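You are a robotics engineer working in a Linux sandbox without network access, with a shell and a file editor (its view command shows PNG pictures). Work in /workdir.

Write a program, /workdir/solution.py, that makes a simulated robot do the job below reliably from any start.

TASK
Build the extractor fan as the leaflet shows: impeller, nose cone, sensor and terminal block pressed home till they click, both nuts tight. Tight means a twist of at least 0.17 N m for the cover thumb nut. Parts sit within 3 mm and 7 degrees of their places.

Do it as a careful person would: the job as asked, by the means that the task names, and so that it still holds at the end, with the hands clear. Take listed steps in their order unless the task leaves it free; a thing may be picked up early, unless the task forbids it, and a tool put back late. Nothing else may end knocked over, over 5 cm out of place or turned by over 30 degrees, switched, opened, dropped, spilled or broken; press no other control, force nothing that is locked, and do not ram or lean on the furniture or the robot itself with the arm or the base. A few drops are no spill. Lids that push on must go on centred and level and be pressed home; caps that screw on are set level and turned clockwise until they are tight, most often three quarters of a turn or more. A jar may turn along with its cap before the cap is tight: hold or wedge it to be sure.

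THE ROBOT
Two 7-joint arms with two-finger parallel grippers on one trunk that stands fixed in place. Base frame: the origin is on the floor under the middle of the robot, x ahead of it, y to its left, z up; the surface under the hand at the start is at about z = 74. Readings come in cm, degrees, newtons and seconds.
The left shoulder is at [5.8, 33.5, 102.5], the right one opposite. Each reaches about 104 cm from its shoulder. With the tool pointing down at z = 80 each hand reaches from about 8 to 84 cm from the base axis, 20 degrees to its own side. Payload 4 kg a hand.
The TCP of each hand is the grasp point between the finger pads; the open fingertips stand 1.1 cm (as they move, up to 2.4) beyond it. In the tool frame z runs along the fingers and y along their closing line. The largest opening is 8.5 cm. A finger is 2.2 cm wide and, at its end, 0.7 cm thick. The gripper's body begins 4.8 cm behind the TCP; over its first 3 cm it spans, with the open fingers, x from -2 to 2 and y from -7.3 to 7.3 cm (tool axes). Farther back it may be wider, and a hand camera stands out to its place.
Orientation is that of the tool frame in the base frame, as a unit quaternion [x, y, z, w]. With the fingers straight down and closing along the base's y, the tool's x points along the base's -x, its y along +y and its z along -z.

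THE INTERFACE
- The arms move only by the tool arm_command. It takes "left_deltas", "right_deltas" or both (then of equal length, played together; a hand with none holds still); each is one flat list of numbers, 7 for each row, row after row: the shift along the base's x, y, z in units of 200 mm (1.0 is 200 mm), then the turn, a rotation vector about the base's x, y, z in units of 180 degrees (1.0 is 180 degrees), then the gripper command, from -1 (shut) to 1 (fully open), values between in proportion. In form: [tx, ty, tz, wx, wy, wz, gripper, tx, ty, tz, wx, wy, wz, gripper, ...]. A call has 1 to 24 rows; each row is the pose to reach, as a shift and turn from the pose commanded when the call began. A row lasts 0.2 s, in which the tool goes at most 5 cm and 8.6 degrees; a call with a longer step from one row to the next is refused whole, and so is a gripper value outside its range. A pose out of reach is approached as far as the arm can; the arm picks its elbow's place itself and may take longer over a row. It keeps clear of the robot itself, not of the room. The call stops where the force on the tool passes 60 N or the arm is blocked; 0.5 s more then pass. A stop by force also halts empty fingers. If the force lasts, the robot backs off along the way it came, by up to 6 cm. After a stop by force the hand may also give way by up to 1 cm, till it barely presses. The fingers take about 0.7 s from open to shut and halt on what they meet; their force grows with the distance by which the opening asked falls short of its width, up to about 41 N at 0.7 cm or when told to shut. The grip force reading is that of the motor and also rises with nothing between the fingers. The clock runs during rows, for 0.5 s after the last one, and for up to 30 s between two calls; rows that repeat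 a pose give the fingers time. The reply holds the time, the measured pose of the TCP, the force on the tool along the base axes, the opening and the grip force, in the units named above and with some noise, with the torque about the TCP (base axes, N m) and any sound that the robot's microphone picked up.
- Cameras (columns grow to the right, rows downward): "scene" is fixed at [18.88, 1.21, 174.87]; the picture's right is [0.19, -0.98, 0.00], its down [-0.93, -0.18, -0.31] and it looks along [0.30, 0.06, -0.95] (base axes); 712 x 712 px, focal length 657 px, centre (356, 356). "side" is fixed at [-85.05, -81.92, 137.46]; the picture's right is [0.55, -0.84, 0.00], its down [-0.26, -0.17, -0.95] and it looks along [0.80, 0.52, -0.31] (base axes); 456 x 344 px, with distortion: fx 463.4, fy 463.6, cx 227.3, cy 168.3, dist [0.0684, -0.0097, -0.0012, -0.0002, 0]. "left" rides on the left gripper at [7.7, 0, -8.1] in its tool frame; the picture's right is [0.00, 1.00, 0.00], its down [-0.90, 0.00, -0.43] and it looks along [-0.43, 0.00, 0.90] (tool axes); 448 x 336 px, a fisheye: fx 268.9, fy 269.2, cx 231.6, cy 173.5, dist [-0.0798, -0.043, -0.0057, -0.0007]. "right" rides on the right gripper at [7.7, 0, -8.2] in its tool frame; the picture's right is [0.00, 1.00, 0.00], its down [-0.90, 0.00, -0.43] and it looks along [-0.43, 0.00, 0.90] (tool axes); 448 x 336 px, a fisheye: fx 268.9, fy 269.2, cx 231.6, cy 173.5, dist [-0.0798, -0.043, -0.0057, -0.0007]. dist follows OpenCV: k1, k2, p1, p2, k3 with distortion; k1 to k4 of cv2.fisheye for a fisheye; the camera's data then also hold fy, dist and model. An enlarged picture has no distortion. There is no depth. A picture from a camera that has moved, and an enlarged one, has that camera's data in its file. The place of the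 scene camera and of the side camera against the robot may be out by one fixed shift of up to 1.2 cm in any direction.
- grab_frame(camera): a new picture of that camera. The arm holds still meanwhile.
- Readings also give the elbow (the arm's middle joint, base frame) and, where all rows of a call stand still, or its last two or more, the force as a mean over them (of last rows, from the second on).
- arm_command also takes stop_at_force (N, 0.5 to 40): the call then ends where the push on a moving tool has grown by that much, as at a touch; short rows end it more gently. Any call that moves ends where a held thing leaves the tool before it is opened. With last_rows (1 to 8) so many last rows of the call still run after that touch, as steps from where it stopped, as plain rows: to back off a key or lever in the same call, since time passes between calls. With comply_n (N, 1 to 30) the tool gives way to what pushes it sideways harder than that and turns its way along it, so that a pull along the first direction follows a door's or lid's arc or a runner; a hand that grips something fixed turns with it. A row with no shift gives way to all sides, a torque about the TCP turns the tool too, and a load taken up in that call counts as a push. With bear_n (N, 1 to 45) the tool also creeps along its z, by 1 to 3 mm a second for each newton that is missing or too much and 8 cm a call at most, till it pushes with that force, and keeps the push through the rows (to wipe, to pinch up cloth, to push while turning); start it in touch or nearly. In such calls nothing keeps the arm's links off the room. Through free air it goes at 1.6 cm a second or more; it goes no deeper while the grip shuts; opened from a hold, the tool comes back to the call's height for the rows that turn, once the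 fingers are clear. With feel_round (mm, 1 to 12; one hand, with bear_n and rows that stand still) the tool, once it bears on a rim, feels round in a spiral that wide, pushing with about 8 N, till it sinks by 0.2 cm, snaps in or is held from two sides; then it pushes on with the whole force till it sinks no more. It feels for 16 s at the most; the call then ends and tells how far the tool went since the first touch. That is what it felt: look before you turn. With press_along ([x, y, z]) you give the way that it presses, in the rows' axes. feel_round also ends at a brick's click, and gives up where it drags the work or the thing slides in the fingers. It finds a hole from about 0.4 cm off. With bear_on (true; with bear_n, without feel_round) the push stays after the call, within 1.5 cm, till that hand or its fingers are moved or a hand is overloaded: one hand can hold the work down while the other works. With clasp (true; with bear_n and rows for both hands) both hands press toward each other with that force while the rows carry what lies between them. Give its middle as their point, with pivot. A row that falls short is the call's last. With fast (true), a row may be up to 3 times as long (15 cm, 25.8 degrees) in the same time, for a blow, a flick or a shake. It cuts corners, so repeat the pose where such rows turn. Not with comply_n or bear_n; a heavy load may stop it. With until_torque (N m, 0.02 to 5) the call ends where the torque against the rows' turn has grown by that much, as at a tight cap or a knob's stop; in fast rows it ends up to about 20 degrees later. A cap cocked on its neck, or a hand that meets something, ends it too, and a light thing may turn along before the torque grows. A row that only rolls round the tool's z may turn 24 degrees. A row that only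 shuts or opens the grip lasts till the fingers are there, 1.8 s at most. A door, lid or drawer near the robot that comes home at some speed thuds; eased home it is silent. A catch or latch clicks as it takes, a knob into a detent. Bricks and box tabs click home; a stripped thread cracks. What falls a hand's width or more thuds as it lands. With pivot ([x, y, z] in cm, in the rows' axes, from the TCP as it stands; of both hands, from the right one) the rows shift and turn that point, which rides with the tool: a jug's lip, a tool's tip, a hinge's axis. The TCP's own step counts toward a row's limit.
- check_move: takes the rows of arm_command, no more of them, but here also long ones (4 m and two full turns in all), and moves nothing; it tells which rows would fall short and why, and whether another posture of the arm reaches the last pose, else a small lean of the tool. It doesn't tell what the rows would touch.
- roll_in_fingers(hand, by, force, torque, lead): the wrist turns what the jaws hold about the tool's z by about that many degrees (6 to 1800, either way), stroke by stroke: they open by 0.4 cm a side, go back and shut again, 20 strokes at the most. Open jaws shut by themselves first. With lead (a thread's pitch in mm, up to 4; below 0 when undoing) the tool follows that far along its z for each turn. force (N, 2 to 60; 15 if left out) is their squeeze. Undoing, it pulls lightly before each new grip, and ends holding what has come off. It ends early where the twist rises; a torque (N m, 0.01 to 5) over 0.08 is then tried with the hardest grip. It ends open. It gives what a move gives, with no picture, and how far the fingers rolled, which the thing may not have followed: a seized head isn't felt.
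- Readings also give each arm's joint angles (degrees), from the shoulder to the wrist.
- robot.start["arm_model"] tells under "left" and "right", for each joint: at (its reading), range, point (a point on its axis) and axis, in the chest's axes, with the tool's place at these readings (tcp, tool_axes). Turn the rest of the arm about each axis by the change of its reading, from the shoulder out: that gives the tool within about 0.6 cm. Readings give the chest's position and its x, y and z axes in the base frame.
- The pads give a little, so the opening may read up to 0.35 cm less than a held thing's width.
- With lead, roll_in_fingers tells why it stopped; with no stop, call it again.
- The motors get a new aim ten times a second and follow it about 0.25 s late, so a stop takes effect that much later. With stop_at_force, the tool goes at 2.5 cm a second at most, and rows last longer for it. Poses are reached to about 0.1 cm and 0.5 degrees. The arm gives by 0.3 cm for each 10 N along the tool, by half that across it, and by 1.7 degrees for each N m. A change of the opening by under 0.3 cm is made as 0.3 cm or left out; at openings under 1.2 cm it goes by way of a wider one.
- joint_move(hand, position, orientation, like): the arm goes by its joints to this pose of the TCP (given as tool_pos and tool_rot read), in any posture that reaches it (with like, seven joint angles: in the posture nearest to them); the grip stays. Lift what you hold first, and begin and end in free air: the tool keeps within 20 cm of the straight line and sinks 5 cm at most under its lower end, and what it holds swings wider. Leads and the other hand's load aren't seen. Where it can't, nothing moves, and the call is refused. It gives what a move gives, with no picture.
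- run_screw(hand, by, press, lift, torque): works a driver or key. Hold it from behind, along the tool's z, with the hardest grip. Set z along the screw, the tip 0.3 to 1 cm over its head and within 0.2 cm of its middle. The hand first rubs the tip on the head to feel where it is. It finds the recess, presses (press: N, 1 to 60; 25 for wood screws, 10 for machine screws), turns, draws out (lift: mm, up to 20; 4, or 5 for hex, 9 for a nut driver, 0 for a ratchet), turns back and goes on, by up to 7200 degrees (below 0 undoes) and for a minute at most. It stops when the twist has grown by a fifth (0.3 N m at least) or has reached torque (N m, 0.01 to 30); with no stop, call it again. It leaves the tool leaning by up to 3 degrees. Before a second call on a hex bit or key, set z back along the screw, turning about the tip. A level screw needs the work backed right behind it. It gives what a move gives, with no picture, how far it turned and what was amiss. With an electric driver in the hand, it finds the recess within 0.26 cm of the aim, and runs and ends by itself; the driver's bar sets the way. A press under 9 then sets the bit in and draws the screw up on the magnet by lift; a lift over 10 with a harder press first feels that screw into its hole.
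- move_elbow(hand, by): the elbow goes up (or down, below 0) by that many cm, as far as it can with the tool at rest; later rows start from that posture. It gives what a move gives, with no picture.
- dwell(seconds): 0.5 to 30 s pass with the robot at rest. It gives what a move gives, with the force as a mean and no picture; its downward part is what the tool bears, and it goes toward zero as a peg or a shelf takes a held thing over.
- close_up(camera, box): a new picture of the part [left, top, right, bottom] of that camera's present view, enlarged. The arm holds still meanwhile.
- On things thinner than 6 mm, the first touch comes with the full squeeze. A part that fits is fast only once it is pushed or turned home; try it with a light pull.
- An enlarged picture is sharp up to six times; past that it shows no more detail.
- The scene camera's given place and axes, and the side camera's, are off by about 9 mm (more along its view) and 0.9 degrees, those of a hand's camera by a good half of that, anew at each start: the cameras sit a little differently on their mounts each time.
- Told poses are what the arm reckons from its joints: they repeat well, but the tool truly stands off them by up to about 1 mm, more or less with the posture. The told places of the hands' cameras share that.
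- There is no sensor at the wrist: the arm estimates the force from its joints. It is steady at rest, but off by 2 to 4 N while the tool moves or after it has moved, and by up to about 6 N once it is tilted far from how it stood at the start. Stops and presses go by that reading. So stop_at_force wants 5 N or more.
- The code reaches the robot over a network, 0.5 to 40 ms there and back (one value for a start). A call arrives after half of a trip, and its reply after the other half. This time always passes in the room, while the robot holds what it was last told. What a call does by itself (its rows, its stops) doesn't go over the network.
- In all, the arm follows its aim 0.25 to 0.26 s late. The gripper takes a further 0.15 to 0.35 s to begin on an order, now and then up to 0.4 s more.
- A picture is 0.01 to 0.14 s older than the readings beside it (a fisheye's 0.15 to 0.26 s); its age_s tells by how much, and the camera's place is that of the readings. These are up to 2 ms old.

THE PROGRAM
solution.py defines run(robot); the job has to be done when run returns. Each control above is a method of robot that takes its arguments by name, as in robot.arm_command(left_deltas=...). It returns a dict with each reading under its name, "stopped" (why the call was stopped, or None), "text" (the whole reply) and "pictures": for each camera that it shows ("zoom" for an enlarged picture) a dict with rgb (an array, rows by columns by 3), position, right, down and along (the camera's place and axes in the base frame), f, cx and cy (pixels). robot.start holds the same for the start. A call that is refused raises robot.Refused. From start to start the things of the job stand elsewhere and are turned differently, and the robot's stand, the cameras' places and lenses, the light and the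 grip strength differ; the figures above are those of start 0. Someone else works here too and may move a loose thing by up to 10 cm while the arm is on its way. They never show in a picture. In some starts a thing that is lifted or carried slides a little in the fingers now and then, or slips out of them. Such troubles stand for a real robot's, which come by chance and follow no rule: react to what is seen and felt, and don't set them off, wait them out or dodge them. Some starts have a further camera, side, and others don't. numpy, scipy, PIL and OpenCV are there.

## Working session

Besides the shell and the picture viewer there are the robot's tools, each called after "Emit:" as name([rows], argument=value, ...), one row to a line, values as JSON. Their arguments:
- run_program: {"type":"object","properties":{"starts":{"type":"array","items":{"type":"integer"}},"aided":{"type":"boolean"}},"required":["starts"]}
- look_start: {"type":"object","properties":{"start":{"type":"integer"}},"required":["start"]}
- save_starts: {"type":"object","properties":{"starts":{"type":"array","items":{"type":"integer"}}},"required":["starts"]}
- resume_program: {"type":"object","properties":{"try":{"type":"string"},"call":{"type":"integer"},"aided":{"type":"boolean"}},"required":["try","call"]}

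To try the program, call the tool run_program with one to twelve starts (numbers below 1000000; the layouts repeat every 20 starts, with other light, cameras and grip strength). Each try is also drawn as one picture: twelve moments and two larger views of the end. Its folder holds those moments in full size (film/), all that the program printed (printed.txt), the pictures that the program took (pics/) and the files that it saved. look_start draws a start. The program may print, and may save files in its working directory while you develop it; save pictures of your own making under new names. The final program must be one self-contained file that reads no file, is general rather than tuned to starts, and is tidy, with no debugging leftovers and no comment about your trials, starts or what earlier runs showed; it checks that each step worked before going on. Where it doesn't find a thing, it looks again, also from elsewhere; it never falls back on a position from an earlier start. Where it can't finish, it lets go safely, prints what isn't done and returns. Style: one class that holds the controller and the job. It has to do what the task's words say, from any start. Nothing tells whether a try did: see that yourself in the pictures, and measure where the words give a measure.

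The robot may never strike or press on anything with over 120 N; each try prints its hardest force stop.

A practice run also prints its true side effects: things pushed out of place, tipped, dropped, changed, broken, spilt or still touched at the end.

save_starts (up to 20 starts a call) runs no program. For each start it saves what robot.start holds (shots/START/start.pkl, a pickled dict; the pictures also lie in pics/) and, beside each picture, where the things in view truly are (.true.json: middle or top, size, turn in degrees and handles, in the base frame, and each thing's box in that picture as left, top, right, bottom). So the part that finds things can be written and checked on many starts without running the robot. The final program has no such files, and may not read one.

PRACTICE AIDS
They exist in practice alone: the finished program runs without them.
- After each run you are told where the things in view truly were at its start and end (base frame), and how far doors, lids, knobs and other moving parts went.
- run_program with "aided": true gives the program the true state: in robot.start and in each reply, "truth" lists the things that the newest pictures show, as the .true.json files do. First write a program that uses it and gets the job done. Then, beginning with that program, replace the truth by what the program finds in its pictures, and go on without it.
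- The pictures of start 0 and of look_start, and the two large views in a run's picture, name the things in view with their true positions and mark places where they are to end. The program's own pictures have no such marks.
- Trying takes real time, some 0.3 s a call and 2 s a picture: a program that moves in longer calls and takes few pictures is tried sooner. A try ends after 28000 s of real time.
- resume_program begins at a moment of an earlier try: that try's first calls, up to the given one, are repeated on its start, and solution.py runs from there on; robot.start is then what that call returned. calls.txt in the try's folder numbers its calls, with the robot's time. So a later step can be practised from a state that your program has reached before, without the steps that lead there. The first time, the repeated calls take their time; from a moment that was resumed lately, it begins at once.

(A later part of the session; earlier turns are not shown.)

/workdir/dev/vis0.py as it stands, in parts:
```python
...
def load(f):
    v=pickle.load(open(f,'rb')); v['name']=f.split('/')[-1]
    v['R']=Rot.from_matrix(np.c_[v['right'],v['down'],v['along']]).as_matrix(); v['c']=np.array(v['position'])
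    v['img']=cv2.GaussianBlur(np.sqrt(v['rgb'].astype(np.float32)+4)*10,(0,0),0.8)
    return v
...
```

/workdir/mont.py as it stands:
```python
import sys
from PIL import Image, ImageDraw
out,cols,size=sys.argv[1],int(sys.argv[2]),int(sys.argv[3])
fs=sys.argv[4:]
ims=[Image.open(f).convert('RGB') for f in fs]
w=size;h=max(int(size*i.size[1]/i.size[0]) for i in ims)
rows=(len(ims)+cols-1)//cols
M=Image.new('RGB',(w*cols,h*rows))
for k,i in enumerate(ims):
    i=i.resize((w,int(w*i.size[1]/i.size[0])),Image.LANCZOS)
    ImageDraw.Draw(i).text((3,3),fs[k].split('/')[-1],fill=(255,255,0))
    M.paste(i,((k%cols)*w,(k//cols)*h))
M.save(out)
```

```bash
cd /workdir && ls . dev runs start0 && cat dev/base.py
```

```text
.:
dev
m0.png
m12.png
m16.png
m4.png
m8.png
mont.py
pics
runs
shots
solution.py
start0
tv.py
v.png
v2.png
v3.png

dev:
_a.png
_b.png
_board.png
_c.png
_capac.png
_cone.png
_imp.png
_motor.png
_sensor.png
_term.png
base.py
e1.py
e2.py
e3.py
g1.py
g2.py
g3.py
g4.py
g5.py
g6.py
g7.py
p1.pkl
p2.pkl
p3.pkl
pr.pkl
vis0.py

runs:
002_start1
003_start1
004_start1
005_start1
006_start1
007_start1

start0:
pics
import numpy as np, pickle, cv2
from scipy.spatial.transform import Rotation as Rot
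from PIL import Image
DOWN=np.array([[-1.,0,0],[0,1,0],[0,0,-1]])
def Rz(a): return Rot.from_euler('z',a,degrees=True).as_matrix()
def Ry(a): return Rot.from_euler('y',a,degrees=True).as_matrix()
def Rx(a): return Rot.from_euler('x',a,degrees=True).as_matrix()
def ori(yaw=0,pitch=0,roll=0): return Rz(yaw)@Ry(pitch)@Rx(roll)@DOWN
class B:
    def __init__(s,robot):
        s.r=robot; s.last=dict(robot.start); s.g={'left':1.,'right':1.}; s.log=[]
        for h in s.g:
            if s.last[h+'_opening']<8.3: s.g[h]=-1 if s.last[h+'_gripper_force']>10 else s.last[h+'_opening']/4.25-1
    def upd(s,r):
        s.last.update(r); return r
    def pose(s,h): return np.array(s.last[h+'_tool_pos'],float),Rot.from_quat(s.last[h+'_tool_rot']).as_matrix()
    def move(s,h,p=None,R=None,g=None,step=4.,astep=8.,hold=0,**kw):
        p0,R0=s.pose(h)
        p=p0 if p is None else np.array(p,float); R=R0 if R is None else R
        if g is not None: s.g[h]=g
        d=p-p0; w=Rot.from_matrix(R@R0.T).as_rotvec(degrees=True)
        n=max(1,int(np.ceil(max(np.linalg.norm(d)/step,np.linalg.norm(w)/astep))))
        k=0
        while k<n:
            m=min(24-hold,n-k); rows=[]
            for i in list(range(1,m+1))+([m]*hold if k+m==n else []):
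                rows+=list(d*i/n/20)+list(w*i/n/180)+[s.g[h]]
            r=s.upd(s.r.arm_command(**{h+'_deltas':[float(x) for x in rows]},**kw)); k+=m
            if r['stopped']: print('STOP',r['stopped']); break
        return r
    def state(s):
        return {k:v for k,v in s.last.items() if k not in('pictures','arm_model','text')}
    def shot(s,cam,name,box=None):
        r=s.r.grab_frame(camera=cam) if box is None else s.r.close_up(camera=cam,box=[int(round(b)) for b in box])
        p=dict(list(r['pictures'].values())[0]); p['state']=s.state(); p['cam']=cam; p['box']=box; p['truth']=r.get('truth')
        Image.fromarray(p['rgb']).save(name+'.png'); pickle.dump(p,open(name+'.pkl','wb'))
        return p
    def campose(s,h):
        p,R=s.pose(h)
        Rc=np.array([[0,1,0],[-.9028,0,-.43],[-.43,0,.9028]]).T
        return p+R@np.array([7.7,0,-8.1]),R@Rc
    def pix(s,h,X):
        c,Rc=s.campose(h); v=Rc.T@(np.array(X)-c)
        r=np.hypot(v[0],v[1]); th=np.arctan2(r,v[2]); k=[-0.0798,-0.043,-0.0057,-0.0007]
        td=th*(1+k[0]*th**2+k[1]*th**4+k[2]*th**6+k[3]*th**8)
        return np.array([231.6+268.9*td*v[0]/max(r,1e-9),173.5+269.2*td*v[1]/max(r,1e-9)]),np.linalg.norm(v)
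    def zoom(s,h,X,size,name):
        u,d=s.pix(h,X); w=max(268.9*size/d/2,20)
        return s.shot(h,name,[max(0,u[0]-w*4/3),max(0,u[1]-w),min(448,u[0]+w*4/3),min(336,u[1]+w)])
    def look(s,h,X,dist,yaw=0,pitch=0,roll=0):
        R=ori(yaw,pitch,roll)
        c=np.array(X)-dist*(R@np.array([-.43,0,.9028]))
        return s.move(h,c-R@np.array([7.7,0,-8.1]),R,hold=2)
    def truth(s,name):
        return [t for t in s.r.start['truth'] if t['name']==name]
    def jm(s,h,p,R,like=None):
        kw={} if like is None else {'like':like}
        return s.upd(s.r.joint_move(hand=h,position=[float(x) for x in p],orientation=[float(x) for x in Rot.from_matrix(R).as_quat()],**kw))
    def settle(s): return s.upd(s.r.dwell(seconds=0.5))
    def fk(s,h,q):
        m=s.r.start['arm_model'][h]; R=np.eye(3); t=np.zeros(3); A=[];Pn=[]
        for a,p,d in zip(np.array(m['axis']),np.array(m['point']),np.array(q)-m['at']):
            A.append(R@a); Pn.append(R@p+t)
            Q=cv2.Rodrigues(a*np.radians(d))[0]; t=R@(p-Q@p)+t; R=R@Q
        p=R@m['tcp']+t; A=np.array(A); Pn=np.array(Pn)
        J=np.vstack([np.cross(A,p-Pn).T,A.T])
        return p+s.r.start['chest position'],R@np.array(m['tool_axes']).T,J
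    def ik(s,h,q,p,R,n=3):
        q=np.array(q,float)
        for _ in range(n):
            p0,R0,J=s.fk(h,q); e=np.r_[p-p0,Rot.from_matrix(R@R0.T).as_rotvec()]
            q+=np.degrees(np.linalg.lstsq(J,e,rcond=1e-4)[0])
        return q
    def go(s,h,p=None,R=None,g=None,step=4.,astep=8.,hold=0,**kw):
        p0,R0=s.pose(h)
        p=p0 if p is None else np.array(p,float); R=R0 if R is None else R
        if g is not None: s.g[h]=g
        ax=np.cross(R0[:,2],R[:,2]); ang=np.arctan2(np.linalg.norm(ax),R0[:,2]@R[:,2]); lean=ax/max(np.linalg.norm(ax),1e-9)*ang
        M=(Rot.from_rotvec(lean).as_matrix()@R0).T@R; roll=np.degrees(np.arctan2(M[1,0],M[0,0]))
        best=None
        for ro in ([roll,roll-360*np.sign(roll)] if abs(roll)>10 else [roll]):
            n=max(1,int(np.ceil(max(np.linalg.norm(p-p0)/step,np.hypot(ro,np.degrees(ang))/astep))))
            path=[(p0+(p-p0)*t,Rot.from_rotvec(lean*t).as_matrix()@R0@Rz(ro*t)) for t in np.arange(1,n+1)/n]
            q=s.last[h+'_joint angles']
            for a,b in path: q=s.ik(h,q,a,b,2)
            if best is None or abs(q[6])<best[0]: best=(abs(q[6]),path,q)
        path=best[1]+[best[1][-1]]*hold
        while path:
            part,path=path[:20],path[20:]; rows=[]
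            for a,b in part: rows+=list((a-p0)/20)+list(Rot.from_matrix(b@R0.T).as_rotvec()/np.pi)+[s.g[h]]
            r=s.upd(s.r.arm_command(**{h+'_deltas':[float(x) for x in rows]},**kw)); p0,R0=part[-1]
            if r['stopped']: print('STOP',r['stopped']); break
        s.pred=np.round(best[2],1)
        return r
    move=go
```

```bash
cd /workdir && cat dev/vis0.py && cat dev/g2.py && cat dev/g5.py && cat dev/g7.py
```

```text
import numpy as np, cv2, pickle, glob
from scipy.spatial.transform import Rotation as Rot
from scipy.optimize import least_squares
def rv(v): return cv2.Rodrigues(np.radians(np.array(v,float)))[0]
def Rz(a): return rv([0,0,a])
def circle(x,y,z,r,pol=0,n=None):
    n=n or 48
    a=(np.arange(n)+.5)*2*np.pi/n; u=np.c_[np.cos(a),np.sin(a),0*a]
    return np.hstack([[x,y,z]+r*u,np.c_[-u[:,1],u[:,0],0*a],pol*u])
def line(p,q,n=10,b=(0,0,0),m=.1):
    p,q=np.array(p,float),np.array(q,float); t=np.linspace(m,1-m,n)[:,None]
    return np.hstack([p+t*(q-p),np.tile((q-p)/np.linalg.norm(q-p),(n,1)),np.tile(b,(n,1))])
def rect(x,y,z,a,b,pol=0,n=10):
    C=[(x+a,y-b,z),(x+a,y+b,z),(x-a,y+b,z),(x-a,y-b,z)]; N=np.array([(1,0,0),(0,1,0),(-1,0,0),(0,-1,0)])
    return np.vstack([line(C[i],C[(i+1)%4],n,pol*N[i]) for i in range(4)])
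def uprights(x,y,z0,z1,a,b,n=5):
    return np.vstack([line((x+i*a,y+j*b,z0),(x+i*a,y+j*b,z1),n,m=.2) for i in(-1,1) for j in(-1,1)])
def flanks(x,y,z0,z1,r,eye,n=8):
    d=eye[:2]-[x,y]; D=np.linalg.norm(d); a=np.arctan2(d[1],d[0]); b=np.arccos(min(r/D,1))
    return np.vstack([line((x+r*np.cos(t),y+r*np.sin(t),z0),(x+r*np.cos(t),y+r*np.sin(t),z1),n,m=.15) for t in(a-b,a+b)])
def hidden(P,eye,solids,eps=.03):
    D=eye-P; D=np.where(np.abs(D)<1e-9,1e-9,D); out=np.zeros(len(P),bool)
    def span(kind,x,y,size):
        o=P[:,:2]-[x,y]; d=D[:,:2]
        if kind=='round':
            a=(d*d).sum(1); b=(o*d).sum(1); q=b*b-a*((o*o).sum(1)-size**2); s=np.sqrt(np.maximum(q,0))
            return np.where(q>0,(-b-s)/a,2),np.where(q>0,(-b+s)/a,-1)
        t=np.stack([(-size-o)/d,(size-o)/d]); return t.min(0).max(1),t.max(0).min(1)
    for kind,x,y,z0,z1,outer,*inner in solids:
        t=np.stack([(z0+eps-P[:,2])/D[:,2],(z1-eps-P[:,2])/D[:,2]]); a,b=span(kind,x,y,np.array(outer)-eps)
        lo=np.maximum(np.maximum(t.min(0),a),0); hi=np.minimum(np.minimum(t.max(0),b),1); hit=lo<hi
        if inner:
            a,b=span(kind,x,y,np.array(inner[0])+eps); hit&=(lo<a)|(hi>b)
        out|=hit
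    return out
def load(f):
    v=pickle.load(open(f,'rb')); v['name']=f.split('/')[-1]
    v['R']=Rot.from_matrix(np.c_[v['right'],v['down'],v['along']]).as_matrix(); v['c']=np.array(v['position'])
    v['img']=cv2.GaussianBlur(np.sqrt(v['rgb'].astype(np.float32)+4)*10,(0,0),0.8)
    return v
def proj(v,c,R,X):
    q=(X-c)@R; return q[:,:2]/q[:,2:]*v['f']+[v['cx']-.5,v['cy']-.5],q[:,2]
def samp(img,U):
    return cv2.remap(img,U[...,0].astype(np.float32),U[...,1].astype(np.float32),cv2.INTER_LINEAR,borderMode=cv2.BORDER_REPLICATE)
def match(v,c,R,E,win,vis,minstr=1.):
    u,z=proj(v,c,R,E[:,:3]); t=proj(v,c,R,E[:,:3]+.01*E[:,3:6])[0]-u; L=np.linalg.norm(t,axis=1); t/=L[:,None]+1e-9; n=np.c_[-t[:,1],t[:,0]]
    pol=np.sign(((proj(v,c,R,E[:,:3]+.01*E[:,6:9])[0]-u)*n).sum(1))
    sc=z/v['f']; H,W=v['img'].shape[:2]
    ok=vis&(z>1)&(u[:,0]>5)&(u[:,1]>5)&(u[:,0]<W-6)&(u[:,1]<H-6)&(L*sc>.003)
    I=np.nonzero(ok)[0]
    if len(I)==0: return I,u[I],n[I],np.zeros(0),sc[I]
    u,n,t,pol,sc=u[I],n[I],t[I],pol[I],sc[I]
    K=max(3,int(np.ceil(win/np.median(sc)))+1); s=np.arange(-K-1,K+2)
    pr=sum(samp(v['img'],u[:,None]+s[None,:,None]*n[:,None]+k*t[:,None]) for k in(-2,-1,0,1,2))/5
    g=(pr[:,2:]-pr[:,:-2])/2; m=np.linalg.norm(g,axis=2)/np.sqrt(3); m[(g.sum(2)*pol[:,None])<0]=0; s=s[1:-1]
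    pk=(m[:,1:-1]>=m[:,:-2])&(m[:,1:-1]>m[:,2:])&(m[:,1:-1]>minstr)
    sco=pk*np.sqrt(m[:,1:-1])*np.exp(-1.0*(s[1:-1]/K)**2); j=sco.argmax(1)+1; r=np.arange(len(I)); good=sco.max(1)>0
    a,b,cc=m[r,j-1],m[r,j],m[r,j+1]; off=s[j]+.5*(a-cc)/np.minimum(a-2*b+cc,-1e-6)
    return I[good],(u+off[:,None]*n)[good],n[good],np.minimum(b/4,1)[good],sc[good]
def fit(views,build,par,free,cam,wins=(.2,.12,.08,.05,.05),prior={},verbose=True,pose=None,minstr=1.):
    """build(par,eye)->edges,solids in the object frame; cam(par,view)->c,R"""
    par=dict(par); pose=pose or (lambda p,v:(np.array([p['x'],p['y'],p['z']]),Rz(p['yaw'])@rv([p.get('rx',0),p.get('ry',0),0])))
    def frame(p,v):
        c,R=cam(p,v); t,Q=pose(p,v); return Q.T@(c-t),Q.T@R
    for win in wins:
        M=[]
        for v in views:
            c,R=frame(par,v); E,S=build(par,c); M.append((c,)+match(v,c,R,E,win,~hidden(E[:,:3],c,S),minstr))
        def res(x,split=False):
            p=dict(par,**dict(zip(free,x))); out=[]; cache={}
            for v,(eye,I,q,n,w,sc) in zip(views,M):
                c,R=frame(p,v); k=tuple(np.round(eye,0))
                if k not in cache: cache[k]=build(p,eye)[0]
                out.append(((proj(v,c,R,cache[k][I,:3])[0]-q)*n).sum(1)*sc*(1 if split else np.sqrt(w)))
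            if split: return out
            return np.concatenate(out+[[(p[k]-m)/s*.01 for k,(m,s) in prior.items() if k in free],(np.array(x)-x0)*1e-3])
        x0=np.array([par[k] for k in free],float)
        if free:
            x=x0.copy()
            r=res(x); J=np.array([(res(x+1e-3*e)-r)/1e-3 for e in np.eye(len(x))]).T
            for it in range(8):
                rr=r+J@(x-x0); w=1/(1+(rr/(win/5))**2); x=x-np.linalg.solve(J.T@(w[:,None]*J),J.T@(w*rr))
            par.update(zip(free,x))
        else: x=x0
    R=res(x,True); a=np.concatenate(R)
    if verbose: print('n',len(a),'med|r| mm',np.round(np.median(abs(a))*10,3),{k:round(float(par[k]),3) for k in free})
    return par,R,M
def draw(views,build,par,cam,out,cols=4,size=448,pose=None,gain=1):
    pose=pose or (lambda p,v:(np.array([p['x'],p['y'],p['z']]),Rz(p['yaw'])@rv([p.get('rx',0),p.get('ry',0),0])))
    ims=[]
    for v in views:
        c,R=cam(par,v); t,Q=pose(par,v); c,R=Q.T@(c-t),Q.T@R; E,S=build(par,c); E=E[~hidden(E[:,:3],c,S)]
        k=size/v['rgb'].shape[1]; im=cv2.resize((255*(v['rgb']/255)**(1/gain)).astype(np.uint8),(size,size),interpolation=cv2.INTER_CUBIC)
        for u in (proj(v,c,R,E[:,:3])[0]+.5)*k-.5:
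            if abs(u).max()<5000: cv2.circle(im,tuple(np.round(u*16).astype(int)),16,(255,0,255),-1,cv2.LINE_AA,4)
        ims.append(im)
    while len(ims)%cols: ims.append(0*ims[0])
    cv2.imwrite(out,np.vstack([np.hstack(ims[i:i+cols]) for i in range(0,len(ims),cols)])[...,::-1])
def cam0(p,v):
    c=v['c']+v['R']@[p['tx'],p['ty'],p['tz']]; R=v['R']@rv([p['ax'],p['ay'],p['az']])
    k=v.get('grp'); 
    if k is not None and f'dx{k}' in p: c=c+[p[f'dx{k}'],p[f'dy{k}'],p[f'dz{k}']]; R=rv([p[f'ex{k}'],p[f'ey{k}'],p[f'ez{k}']])@R
    return c,R
CAM=['tx','ty','tz','ax','ay','az']
from vis0 import *
V=[load(f'../runs/006_start1/v{i}_all.pkl') for i in range(9)]
G=dict(zf=.4,Ro=4.85,Ri=4.6,zd=4.2,so=2.25,si=2.0,zs=1.2,cw=.4,zc=.45,ro=8.15,ri=7.85,zr=1.2,
 ccx=-6.1,ccy=-4.5,co=1.25,ci=1.0,zcap=1.6,sx=-6.4,sy=.4,sa=.95,sb=1.35,zsen=1.5,ttx=0,tty=-6.4,ta=1.85,tb=.95,zter=1.5,
 bx=6.4,by=1.3,ba=.5,bb=2.85,zb=1.4,px=6.5,pr=.5,zp=6.8,ux=0.,uy=0.,sr=.3)
def build(p,eye,level=2):
    g=type('G',(),p); ux,uy=g.ux,g.uy
    E=[circle(ux,uy,g.zd,g.Ro,-1,96),circle(ux,uy,g.zd,g.Ri,1,96),circle(ux,uy,g.zs,g.so,-1),circle(ux,uy,g.zs,g.si,1)]
    for k in range(4):
        Q=Rz(90*k)
        for s in(-1,1):
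            E+=[line(Q@[2.4,s*g.cw,g.zc]+[ux,uy,0],Q@[4.5,s*g.cw,g.zc]+[ux,uy,0],8,Q@[0,-s,0]),line(Q@[.5,s*g.cw,g.zc]+[ux,uy,0],Q@[1.9,s*g.cw,g.zc]+[ux,uy,0],5,Q@[0,-s,0])]
    if level:
        E+=[rect(0,0,g.zr,g.ri,g.ri,1,30),rect(0,0,g.zr,g.ro,g.ro,-1,30),rect(0,0,g.zf,8.5,8.5,-1,30)]
        E+=[circle(g.ccx,g.ccy,g.zcap,g.co,-1,32),circle(g.ccx,g.ccy,g.zcap,g.ci,1,32)]
        for x,y,a,b,z in[(g.sx,g.sy,g.sa,g.sb,g.zsen),(g.ttx,g.tty,g.ta,g.tb,g.zter)]:
            E+=[rect(x,y,g.zf,a,b,1),rect(x,y,z,a,b,1),uprights(x,y,g.zf,z,a,b)]
        E+=[rect(g.bx,g.by,g.zb,g.ba,g.bb,-1),rect(g.bx,g.by,g.zf,g.ba,g.bb,1)]
        for s in(-1,1): E+=[flanks(s*g.px,-s*g.px,1.5,g.zp,g.pr,eye,12),circle(s*g.px,-s*g.px,g.zp,g.pr,0,16),flanks(s*g.px,-s*g.px,g.zp,8.1,g.sr,eye,6)]
    S=[('round',ux,uy,g.zf,g.zd,g.Ro,g.Ri),('round',ux,uy,g.zf,g.zs,g.so,g.si),('box',0,0,g.zf,g.zr,(g.ro,g.ro),(g.ri,g.ri)),('box',0,0,0,g.zf,(8.5,8.5)),
       ('round',g.ccx,g.ccy,g.zf,g.zcap,g.co,g.ci),('box',g.sx,g.sy,g.zf,g.zsen,(g.sa,g.sb)),('box',g.ttx,g.tty,g.zf,g.zter,(g.ta,g.tb)),('box',g.bx,g.by,g.zf,g.zb,(g.ba,g.bb))]
    for s in(-1,1): S+=[('round',s*g.px,-s*g.px,0,g.zp,g.pr),('round',s*g.px,-s*g.px,0,8.3,g.sr)]
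    return np.vstack(E),S
if __name__=='__main__':
    p=dict(G,x=50.8,y=11,z=74,yaw=-95,tx=0,ty=0,tz=0,ax=0,ay=0,az=0)
    b0=lambda p,e:build(p,e,0)
    pr={k:(0,1) for k in CAM}
    p,_,_=fit(V,b0,p,['x','y','yaw','tx','ty','tz'],cam0,(1,.7,.5,.4),pr)
    p,_,_=fit(V,b0,p,['x','y','z','yaw','zd','zs']+CAM,cam0,(.5,.4,.3,.2),pr)
    p,_,_=fit(V,b0,p,['x','y','z','yaw','zd','zs','Ro','Ri','so','si','cw']+CAM,cam0,(.3,.2,.15,.1),pr)
    pickle.dump(p,open('p1.pkl','wb'))
    draw([V[i] for i in(0,1,4,7)],build,p,cam0,'../v.png',2,800)
from vis0 import *
import sys
p0=pickle.load(open('p3.pkl','rb')); C={k:p0[k] for k in CAM}; Z=74.46
def box(a,b,h,z0=0,x=0,y=0,n=10): return np.vstack([rect(x,y,h,a,b,0,n),rect(x,y,z0,a,b,0,n),uprights(x,y,z0,h,a,b)])
def motor(p,e):
    g=type('G',(),p)
    return np.vstack([circle(0,0,g.z1,g.R),circle(0,0,g.z2,g.R),circle(0,0,g.z3,g.R),circle(0,0,g.z4,g.r),circle(0,0,g.z0,g.R),flanks(0,0,0.1,g.z3,g.R,e,12),circle(0,0,g.z5,g.rc,0,16),flanks(0,0,g.z5,3.7,g.rs,e),circle(0,0,g.z6,g.rt,0,12)]),[('round',0,0,0,g.z3,g.R),('round',0,0,0,g.z4,g.r),('round',0,0,0,3.7,g.rs)]
def imp(p,e):
    g=type('G',(),p); E=[circle(0,0,g.zh,g.rh),flanks(0,0,1.4,g.zh,g.rh,e),circle(0,0,g.zb,g.rb,0,20),flanks(0,0,g.zh,g.zb,g.rb,e,4),circle(0,0,g.zh,g.rb,0,20)]
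    for k in range(7):
        Q=Rz(k*360/7); A=[Q@v for v in([1.6,-g.w1,g.b1],[g.L,-g.w1,g.b1],[g.L,g.w2,g.b2],[1.6,g.w2,g.b2])]
        E+=[line(A[i],A[i+1],8) for i in range(3)]
    return np.vstack(E),[('round',0,0,0,g.zh,g.rh),('round',0,0,0,g.zb,g.rb)]
def cone(p,e):
    g=type('G',(),p)
    return np.vstack([circle(0,0,g.z0,g.R),circle(0,0,g.z1,g.R),circle(0,0,g.z2,g.R),flanks(0,0,0,g.z2,g.R,e)]),[('round',0,0,0,g.z2,g.R),('round',0,0,0,1.5,.5)]
def cap(p,e):
    g=type('G',(),p)
    return np.vstack([circle(0,0,g.z0,g.R),circle(0,0,g.z1,g.R),circle(0,0,g.z2,g.r),flanks(0,0,0,g.z1,g.R,e,16)]),[('round',0,0,0,g.z1,g.R)]
def brick(p,e):
    g=type('G',(),p); return box(g.a,g.b,g.h),[('box',0,0,0,g.h,(g.a,g.b))]
def board(p,e):
    g=type('G',(),p); E=[box(g.a,g.b,g.h)]; S=[('box',0,0,0,g.h,(g.a,g.b))]
    for s in(-1,1):
        E+=[box(g.ha,g.hb,g.hh,0,s*g.hx)]; S+=[('box',s*g.hx,0,0,g.hh,(g.ha,g.hb))]
        E+=[box(.08,g.ca,g.cz1,g.cz0,s*(g.a+.08),s*g.cy,4),box(.08,g.ya,g.yz1,g.yz0,s*(g.a+.08),-s*g.yy,4)]
    return np.vstack(E),S
J={'motor':(motor,(43.3,33.7,0),dict(R=1.9,z0=.1,z1=.8,z2=1.7,z3=2.3,z4=2.45,r=1.72,z5=2.6,rc=.5,rs=.3,z6=3.8,rt=.22)),
'imp':(imp,(49.1,43.3,74),dict(zh=2.1,rh=1.3,zb=2.7,rb=.45,w1=.8,w2=.8,b1=.2,b2=1.2,L=4.2)),
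'cone':(cone,(53.6,34.5,0),dict(R=1.1,z0=.05,z1=.7,z2=1.0)),
'capac':(cap,(62.5,39.3,0),dict(R=.9,z0=.05,z1=3.65,z2=3.8,r=.75)),
'sensor':(brick,(60.9,35,-32),dict(a=1.7,b=1,h=1.2)),'term':(brick,(64.5,45.8,-9),dict(a=1.5,b=1.5,h=1.2)),
'board':(board,(61,31.6,-90),dict(a=.18,b=2.5,h=4.2,ha=.25,hb=2,hh=.9,hx=.5,ca=.8,cz0=1.9,cz1=2.7,cy=1.1,ya=.45,yz0=1.8,yz1=2.7,yy=1.2))}
out=[]
for n,(b,(x,y,yaw),g) in J.items():
    V=[load(f'../runs/006_start1/{n}{i}.pkl') for i in range(5)]
    p=dict(g,x=x+.05,y=y+.04,z=Z,yaw=yaw,**C); fy=['yaw'] if yaw else []
    print(n)
    if n=='imp':
        best=None
        for a in range(0,51,6):
          for sw in(0,1):
            q=dict(p,yaw=a,b1=[.2,1.2][sw],b2=[1.2,.2][sw]); q,R,_=fit(V,b,q,['yaw'],cam0,(.3,.2),verbose=False); s=(abs(np.concatenate(R))<.06).sum()
            if best is None or s>best[0]: best=(s,q)
        p=best[1]
    p,_,_=fit(V,b,p,['x','y']+fy+list(g),cam0,(.2,.15,.1,.08,.05,.05),{k:(p[k],.2) for k in g})
    draw([V[0],V[1],V[4]],b,p,cam0,f'_{n}.png',3,330,gain=1.6); out.append(cv2.imread(f'_{n}.png'))
out.append(0*out[0])
cv2.imwrite('../v.png',np.hstack([np.vstack(out[:4]),np.vstack(out[4:])]))
from vis0 import *
import g2
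Rm=np.array([[0,1,0],[-np.cos(np.radians(25.47)),0,-np.sin(np.radians(25.47))],[-np.sin(np.radians(25.47)),0,np.cos(np.radians(25.47))]]).T
for h,pat in[('left','../runs/006_start1/*.pkl'),('right','../runs/007_start1/[rckhn]*.pkl')]:
    A=[];Bm=[];D=[]
    for f in sorted(glob.glob(pat)):
        v=load(f); s=v['state']; R=Rot.from_quat(s[h+'_tool_rot']).as_matrix()
        Bm.append(Rot.from_matrix(Rm.T@R.T@v['R']).as_rotvec(degrees=True)); Rt=v['R']@Rm.T
        A.append(Rt.T@(v['c']-s[h+'_tool_pos'])); D.append(v['c']-Rt@[7.7,0,-8.18]-s[h+'_tool_pos'])
        if v['name'].startswith('v0_'): print(v['c'],v['along'],v['right'])
    print(h,np.mean(A,0).round(3),np.std(A,0).round(3),np.mean(Bm,0).round(3),np.std(Bm,0).round(3),np.mean(D,0).round(3),np.std(D,0).round(3))
P=pickle.load(open('p3.pkl','rb'))
V=[load(f'../runs/007_start1/r{i}_all.pkl') for i in range(6)]
p=dict(P,**{k:0 for k in CAM}); b0=lambda p,e:g2.build(p,e,0); pr={k:(0,1) for k in CAM}
p,_,_=fit(V,b0,p,['x','y','yaw','tx','ty','tz'],cam0,(1,.7,.5,.4),pr)
p,_,_=fit(V,g2.build,p,['x','y','z','yaw']+CAM,cam0,(.5,.3,.2,.1,.08,.06),pr)
pickle.dump(p,open('pr.pkl','wb')); C={k:p[k] for k in CAM}; Z=p['z']+.4
def cover(p,e):
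    g=type('G',(),p); E=[rect(0,0,g.h,g.a,g.a,0,30),rect(0,0,0,g.a,g.a,0,30),uprights(0,0,0,g.h,g.a,g.a,10),circle(0,0,g.zk,g.rk),circle(0,0,g.zk2,g.rk2),flanks(0,0,g.h+.2,g.zk2,g.rk2,e)]
    E+=[circle(s*g.px,-s*g.px,g.h,g.rh,1,16) for s in(-1,1)]
    for k in range(6): E+=[circle(0,0,g.zg,g.r0+k*g.dr,-1,64),circle(0,0,g.zg,g.r0+k*g.dr+g.w,1,64)]
    return np.vstack(E),[('box',0,0,0,g.h,(g.a,g.a)),('round',0,0,0,g.zk2,g.rk2)]
def nut(p,e):
    g=type('G',(),p)
    return np.vstack([circle(0,0,g.h,g.r,-1),circle(0,0,g.h,g.rh,1,20),circle(0,0,g.z1,g.R),flanks(0,0,g.z1,g.h,g.R,e),circle(0,0,0,g.rb,0,24),flanks(0,0,0,g.z1,g.rb,e,4)]),[('round',0,0,g.z1,g.h,g.r),('round',0,0,0,g.z1,g.rb)]
V=[load(f'../runs/007_start1/{n}{i}.pkl') for n in('cover','knob','hole') for i in range(5)]
g=dict(h=6.7,a=8.5,zk=8.4,rk=1.45,zk2=8.25,rk2=1.6,px=6.4,rh=.42,zg=6.75,r0=1.75,dr=.75,w=.33)
p=dict(g,x=58.55,y=-13.8,z=Z,yaw=-91,**C)
p,_,_=fit(V,cover,p,['x','y','yaw']+list(g),cam0,(.3,.2,.15,.1,.08,.05),{k:(p[k],.3) for k in g})
draw([V[0],V[3],V[5],V[8],V[10]],cover,p,cam0,'_a.png',5,400,gain=1.2)
V=[load(f'../runs/007_start1/nut{i}.pkl') for i in range(5)]
g=dict(h=2.2,r=1.17,R=1.23,rh=.3,z1=1.,rb=.7); p=dict(g,x=42.9,y=-12.6,z=Z,yaw=0,**C)
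p,_,_=fit(V,nut,p,['x','y']+list(g),cam0,(.3,.2,.15,.1,.08,.05),{k:(p[k],.3) for k in g})
draw(V,nut,p,cam0,'_b.png',5,400,gain=1.8)
# pads
def pad(p,e):
    g=type('G',(),p); s=g.s; y0=s*g.y0; y1=s*(g.y0+g.t); a=g.a; z=g.zt
    E=[line((x,y,z-3.4),(x,y,z-.4),16) for x in(-a,a) for y in(y0,y1)]+[line((-.8,y,z),(.8,y,z),10) for y in(y0,y1)]+[line((a,y0,z-g.c),(a,y1,z-g.c),8,m=.2)]
    return np.vstack(E)+[g.x0,0,0,0,0,0,0,0,0],[('box',g.x0,(y0+y1)/2,z-3.75,z,(a,g.t/2))]
ims=[]
for k in range(6):
    for s in(-1,1):
        v=load(f'../runs/007_start1/f{k}_{s+1}.pkl'); w=v['state']['left_opening']
        v['c']=np.array([7.7,0,-8.18]); v['R']=Rm
        p=dict(x=0,y=0,z=0,yaw=0,s=s,y0=w/2,t=.65,a=1.1,x0=0,c=.05,zt=1.1+np.sqrt(5.715**2-(w/2-.49)**2)-4.36,**{k:P[k] for k in CAM})
        print(w,s,end=' ')
        p,_,_=fit([v],pad,p,['y0','zt','x0'],cam0,(.2,.1,.06,.04),{'x0':(0,.3)},minstr=.5)
        if k in(0,2,5) and len(ims)<5: draw([v],pad,p,cam0,'_c.png',1,400,gain=2); ims.append(cv2.imread('_c.png'))
cv2.imwrite('../v.png',np.vstack([cv2.imread('_a.png'),cv2.imread('_b.png'),np.hstack(ims)]))
```

View /workdir/start0/pics/000_scene.png

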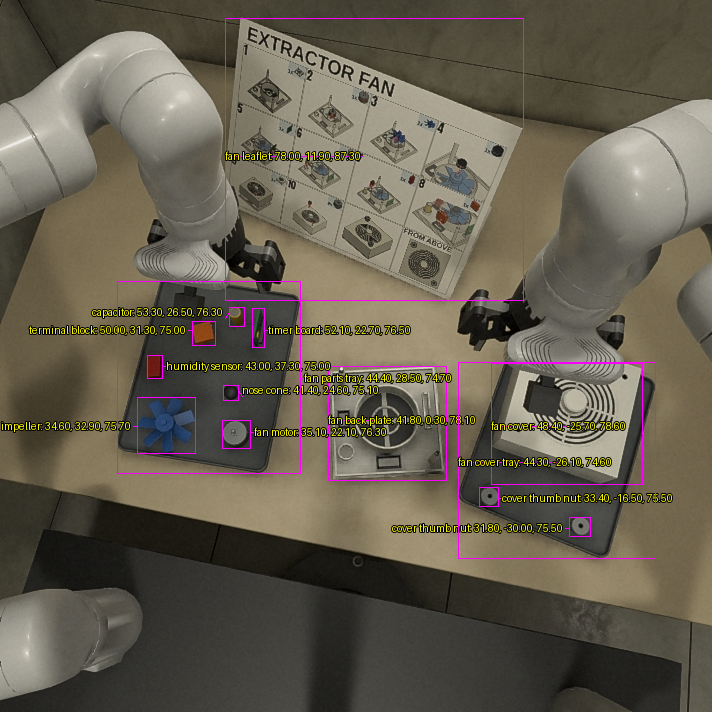

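```bash
cd /workdir && ls runs/006_start1 | head -150 | tr '\n' ' '; python3 mont.py v.png 4 400 runs/006_start1/v0_all.png runs/006_start1/v4_all.png runs/006_start1/motor1.png runs/006_start1/imp1.png runs/006_start1/board1.png runs/006_start1/sensor1.png runs/006_start1/term1.png runs/006_start1/cone1.png runs/006_start1/capac1.png runs/007_start1/cover1.png runs/007_start1/nut1.png runs/006_start1/v4_sen.png; python3 - <<'E'
import pickle,json
s=pickle.load(open('/workdir/shots/1/start.pkl','rb'))
print(s.keys())
print(open('/workdir/shots/1/pics/'+[f for f in __import__('os').listdir('/workdir/shots/1/pics') if 'scene' in f and 'true' in f][0]).read()[:3000])
E
```

```text
board0.pkl board0.png board1.pkl board1.png board2.pkl board2.png board3.pkl board3.png board4.pkl board4.png calls.txt capac0.pkl capac0.png capac1.pkl capac1.png capac2.pkl capac2.png capac3.pkl capac3.png capac4.pkl capac4.png cone0.pkl cone0.png cone1.pkl cone1.png cone2.pkl cone2.png cone3.pkl cone3.png cone4.pkl cone4.png film film.png imp0.pkl imp0.png imp1.pkl imp1.png imp2.pkl imp2.png imp3.pkl imp3.png imp4.pkl imp4.png motor0.pkl motor0.png motor1.pkl motor1.png motor2.pkl motor2.png motor3.pkl motor3.png motor4.pkl motor4.png pics printed.txt sensor0.pkl sensor0.png sensor1.pkl sensor1.png sensor2.pkl sensor2.png sensor3.pkl sensor3.png sensor4.pkl sensor4.png solution.py term0.pkl term0.png term1.pkl term1.png term2.pkl term2.png term3.pkl term3.png term4.pkl term4.png v0_all.pkl v0_all.png v0_cap.pkl v0_cap.png v0_duct.pkl v0_duct.png v0_p1.pkl v0_p1.png v0_p2.pkl v0_p2.png v0_seat.pkl v0_seat.png v0_sen.pkl v0_sen.png v0_slot.pkl v0_slot.png v0_ter.pkl v0_ter.png v1_all.pkl v1_all.png v1_cap.pkl v1_cap.png v1_duct.pkl v1_duct.png v1_p1.pkl v1_p1.png v1_p2.pkl v1_p2.png v1_seat.pkl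 v1_seat.png v1_sen.pkl v1_sen.png v1_slot.pkl v1_slot.png v1_ter.pkl v1_ter.png v2_all.pkl v2_all.png v2_cap.pkl v2_cap.png v2_duct.pkl v2_duct.png v2_p1.pkl v2_p1.png v2_p2.pkl v2_p2.png v2_seat.pkl v2_seat.png v2_sen.pkl v2_sen.png v2_slot.pkl v2_slot.png v2_ter.pkl v2_ter.png v3_all.pkl v3_all.png v3_cap.pkl v3_cap.png v3_duct.pkl v3_duct.png v3_p1.pkl v3_p1.png v3_p2.pkl v3_p2.png v3_seat.pkl v3_seat.png v3_sen.pkl v3_sen.png v3_slot.pkl v3_slot.png v3_ter.pkl v3_ter.png v4_all.pkl v4_all.png dict_keys(['stopped', 'text', 'time', 'left_tool_pos', 'left_tool_rot', 'left_ft_force', 'left_ft_torque', 'left_opening', 'left_gripper_force', 'left_joint angles', 'left_elbow', 'right_tool_pos', 'right_tool_rot', 'right_ft_force', 'right_ft_torque', 'right_opening', 'right_gripper_force', 'right_joint angles', 'right_elbow', 'chest position', 'chest axes', 'pictures', 'arm_model'])
{"time_s": 0.0, "things": [{"name": "fan back plate", "centre": [50.8, 11.0, 78.1], "size": [17.0, 17.0, 8.3], "yaw": -95.0, "tilt": 0, "foot_top_z": [74.0, 82.3], "box": [350, 329, 524, 498]}, {"name": "fan motor", "centre": [43.3, 33.7, 76.3], "size": [3.8, 3.8, 3.8], "yaw": -25.0, "tilt": 0, "foot_top_z": [74.4, 78.2], "box": [273, 524, 306, 557]}, {"name": "timer board", "centre": [61.0, 31.6, 76.5], "size": [0.7, 5.0, 4.2], "yaw": -90.0, "tilt": 0, "foot_top_z": [74.4, 78.6], "box": [240, 375, 261, 420]}, {"name": "capacitor", "centre": [62.5, 39.3, 76.3], "size": [1.8, 1.8, 3.8], "yaw": 84.0, "tilt": 0, "foot_top_z": [74.4, 78.2], "box": [177, 402, 198, 422]}, {"name": "fan cover", "centre": [58.5, -13.8, 78.6], "size": [17.0, 17.0, 8.4], "yaw": -91.0, "tilt": 0, "foot_top_z": [74.4, 82.8], "box": [497, 183, 692, 365]}, {"name": "impeller", "centre": [49.1, 43.3, 75.7], "size": [8.4, 8.6, 2.7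], "yaw": 74.0, "tilt": 0, "foot_top_z": [74.4, 77.1], "box": [162, 492, 232, 564]}, {"name": "nose cone", "centre": [53.6, 34.5, 75.1], "size": [2.2, 2.2, 1.5], "yaw": 93.0, "tilt": 0, "foot_top_z": [74.4, 75.9], "box": [242, 455, 261, 474]}, {"name": "humidity sensor", "centre": [60.9, 35.0, 75.0], "size": [1.2, 2.0, 3.4], "yaw": -171.0, "tilt": 90, "foot_top_z": [74.4, 75.6], "box": [215, 396, 237, 427]}, {"name": "terminal block", "centre": [64.5, 45.8, 75.0], "size": [3.0, 1.2, 3.0], "yaw": 81.0, "tilt": 90, "foot_top_z": [74.4, 75.6], "box": [119, 404, 150, 434]}, {"name": "cover thumb nut", "centre": [42.9, -12.6, 75.5], "size": [2.5, 2.5, 2.2], "yaw": -32.0, "tilt": 0, "foot_top_z": [74.4, 76.6], "box": [624, 381, 648, 403]}, {"name": "cover thumb nut", "centre": [42.1, -3.7, 75.5], "size": [2.5, 2.5, 2.2], "yaw": 138.0, "tilt": 3, "foot_top_z": [74.3, 76.7], "box": [564, 414, 587, 437]}, {"name": "fan parts tray", "centre": [53.6, 37.6, 74.7], "size": [23.0, 29.0, 1.4], "yaw": -90.0, "tilt": 0, "foot_top_z": [74.0, 75.4], "box": [102, 337, 358, 611]}, {"name": "fan cover tray", "centre": [55.0, -13.7, 74.6], "size": [23.0, 29.0, 1.3], "yaw": -91.0, "tilt": 0, "foot_top_z": [74.0, 75.3], "box": [472, 182, 712, 440]}]}
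```

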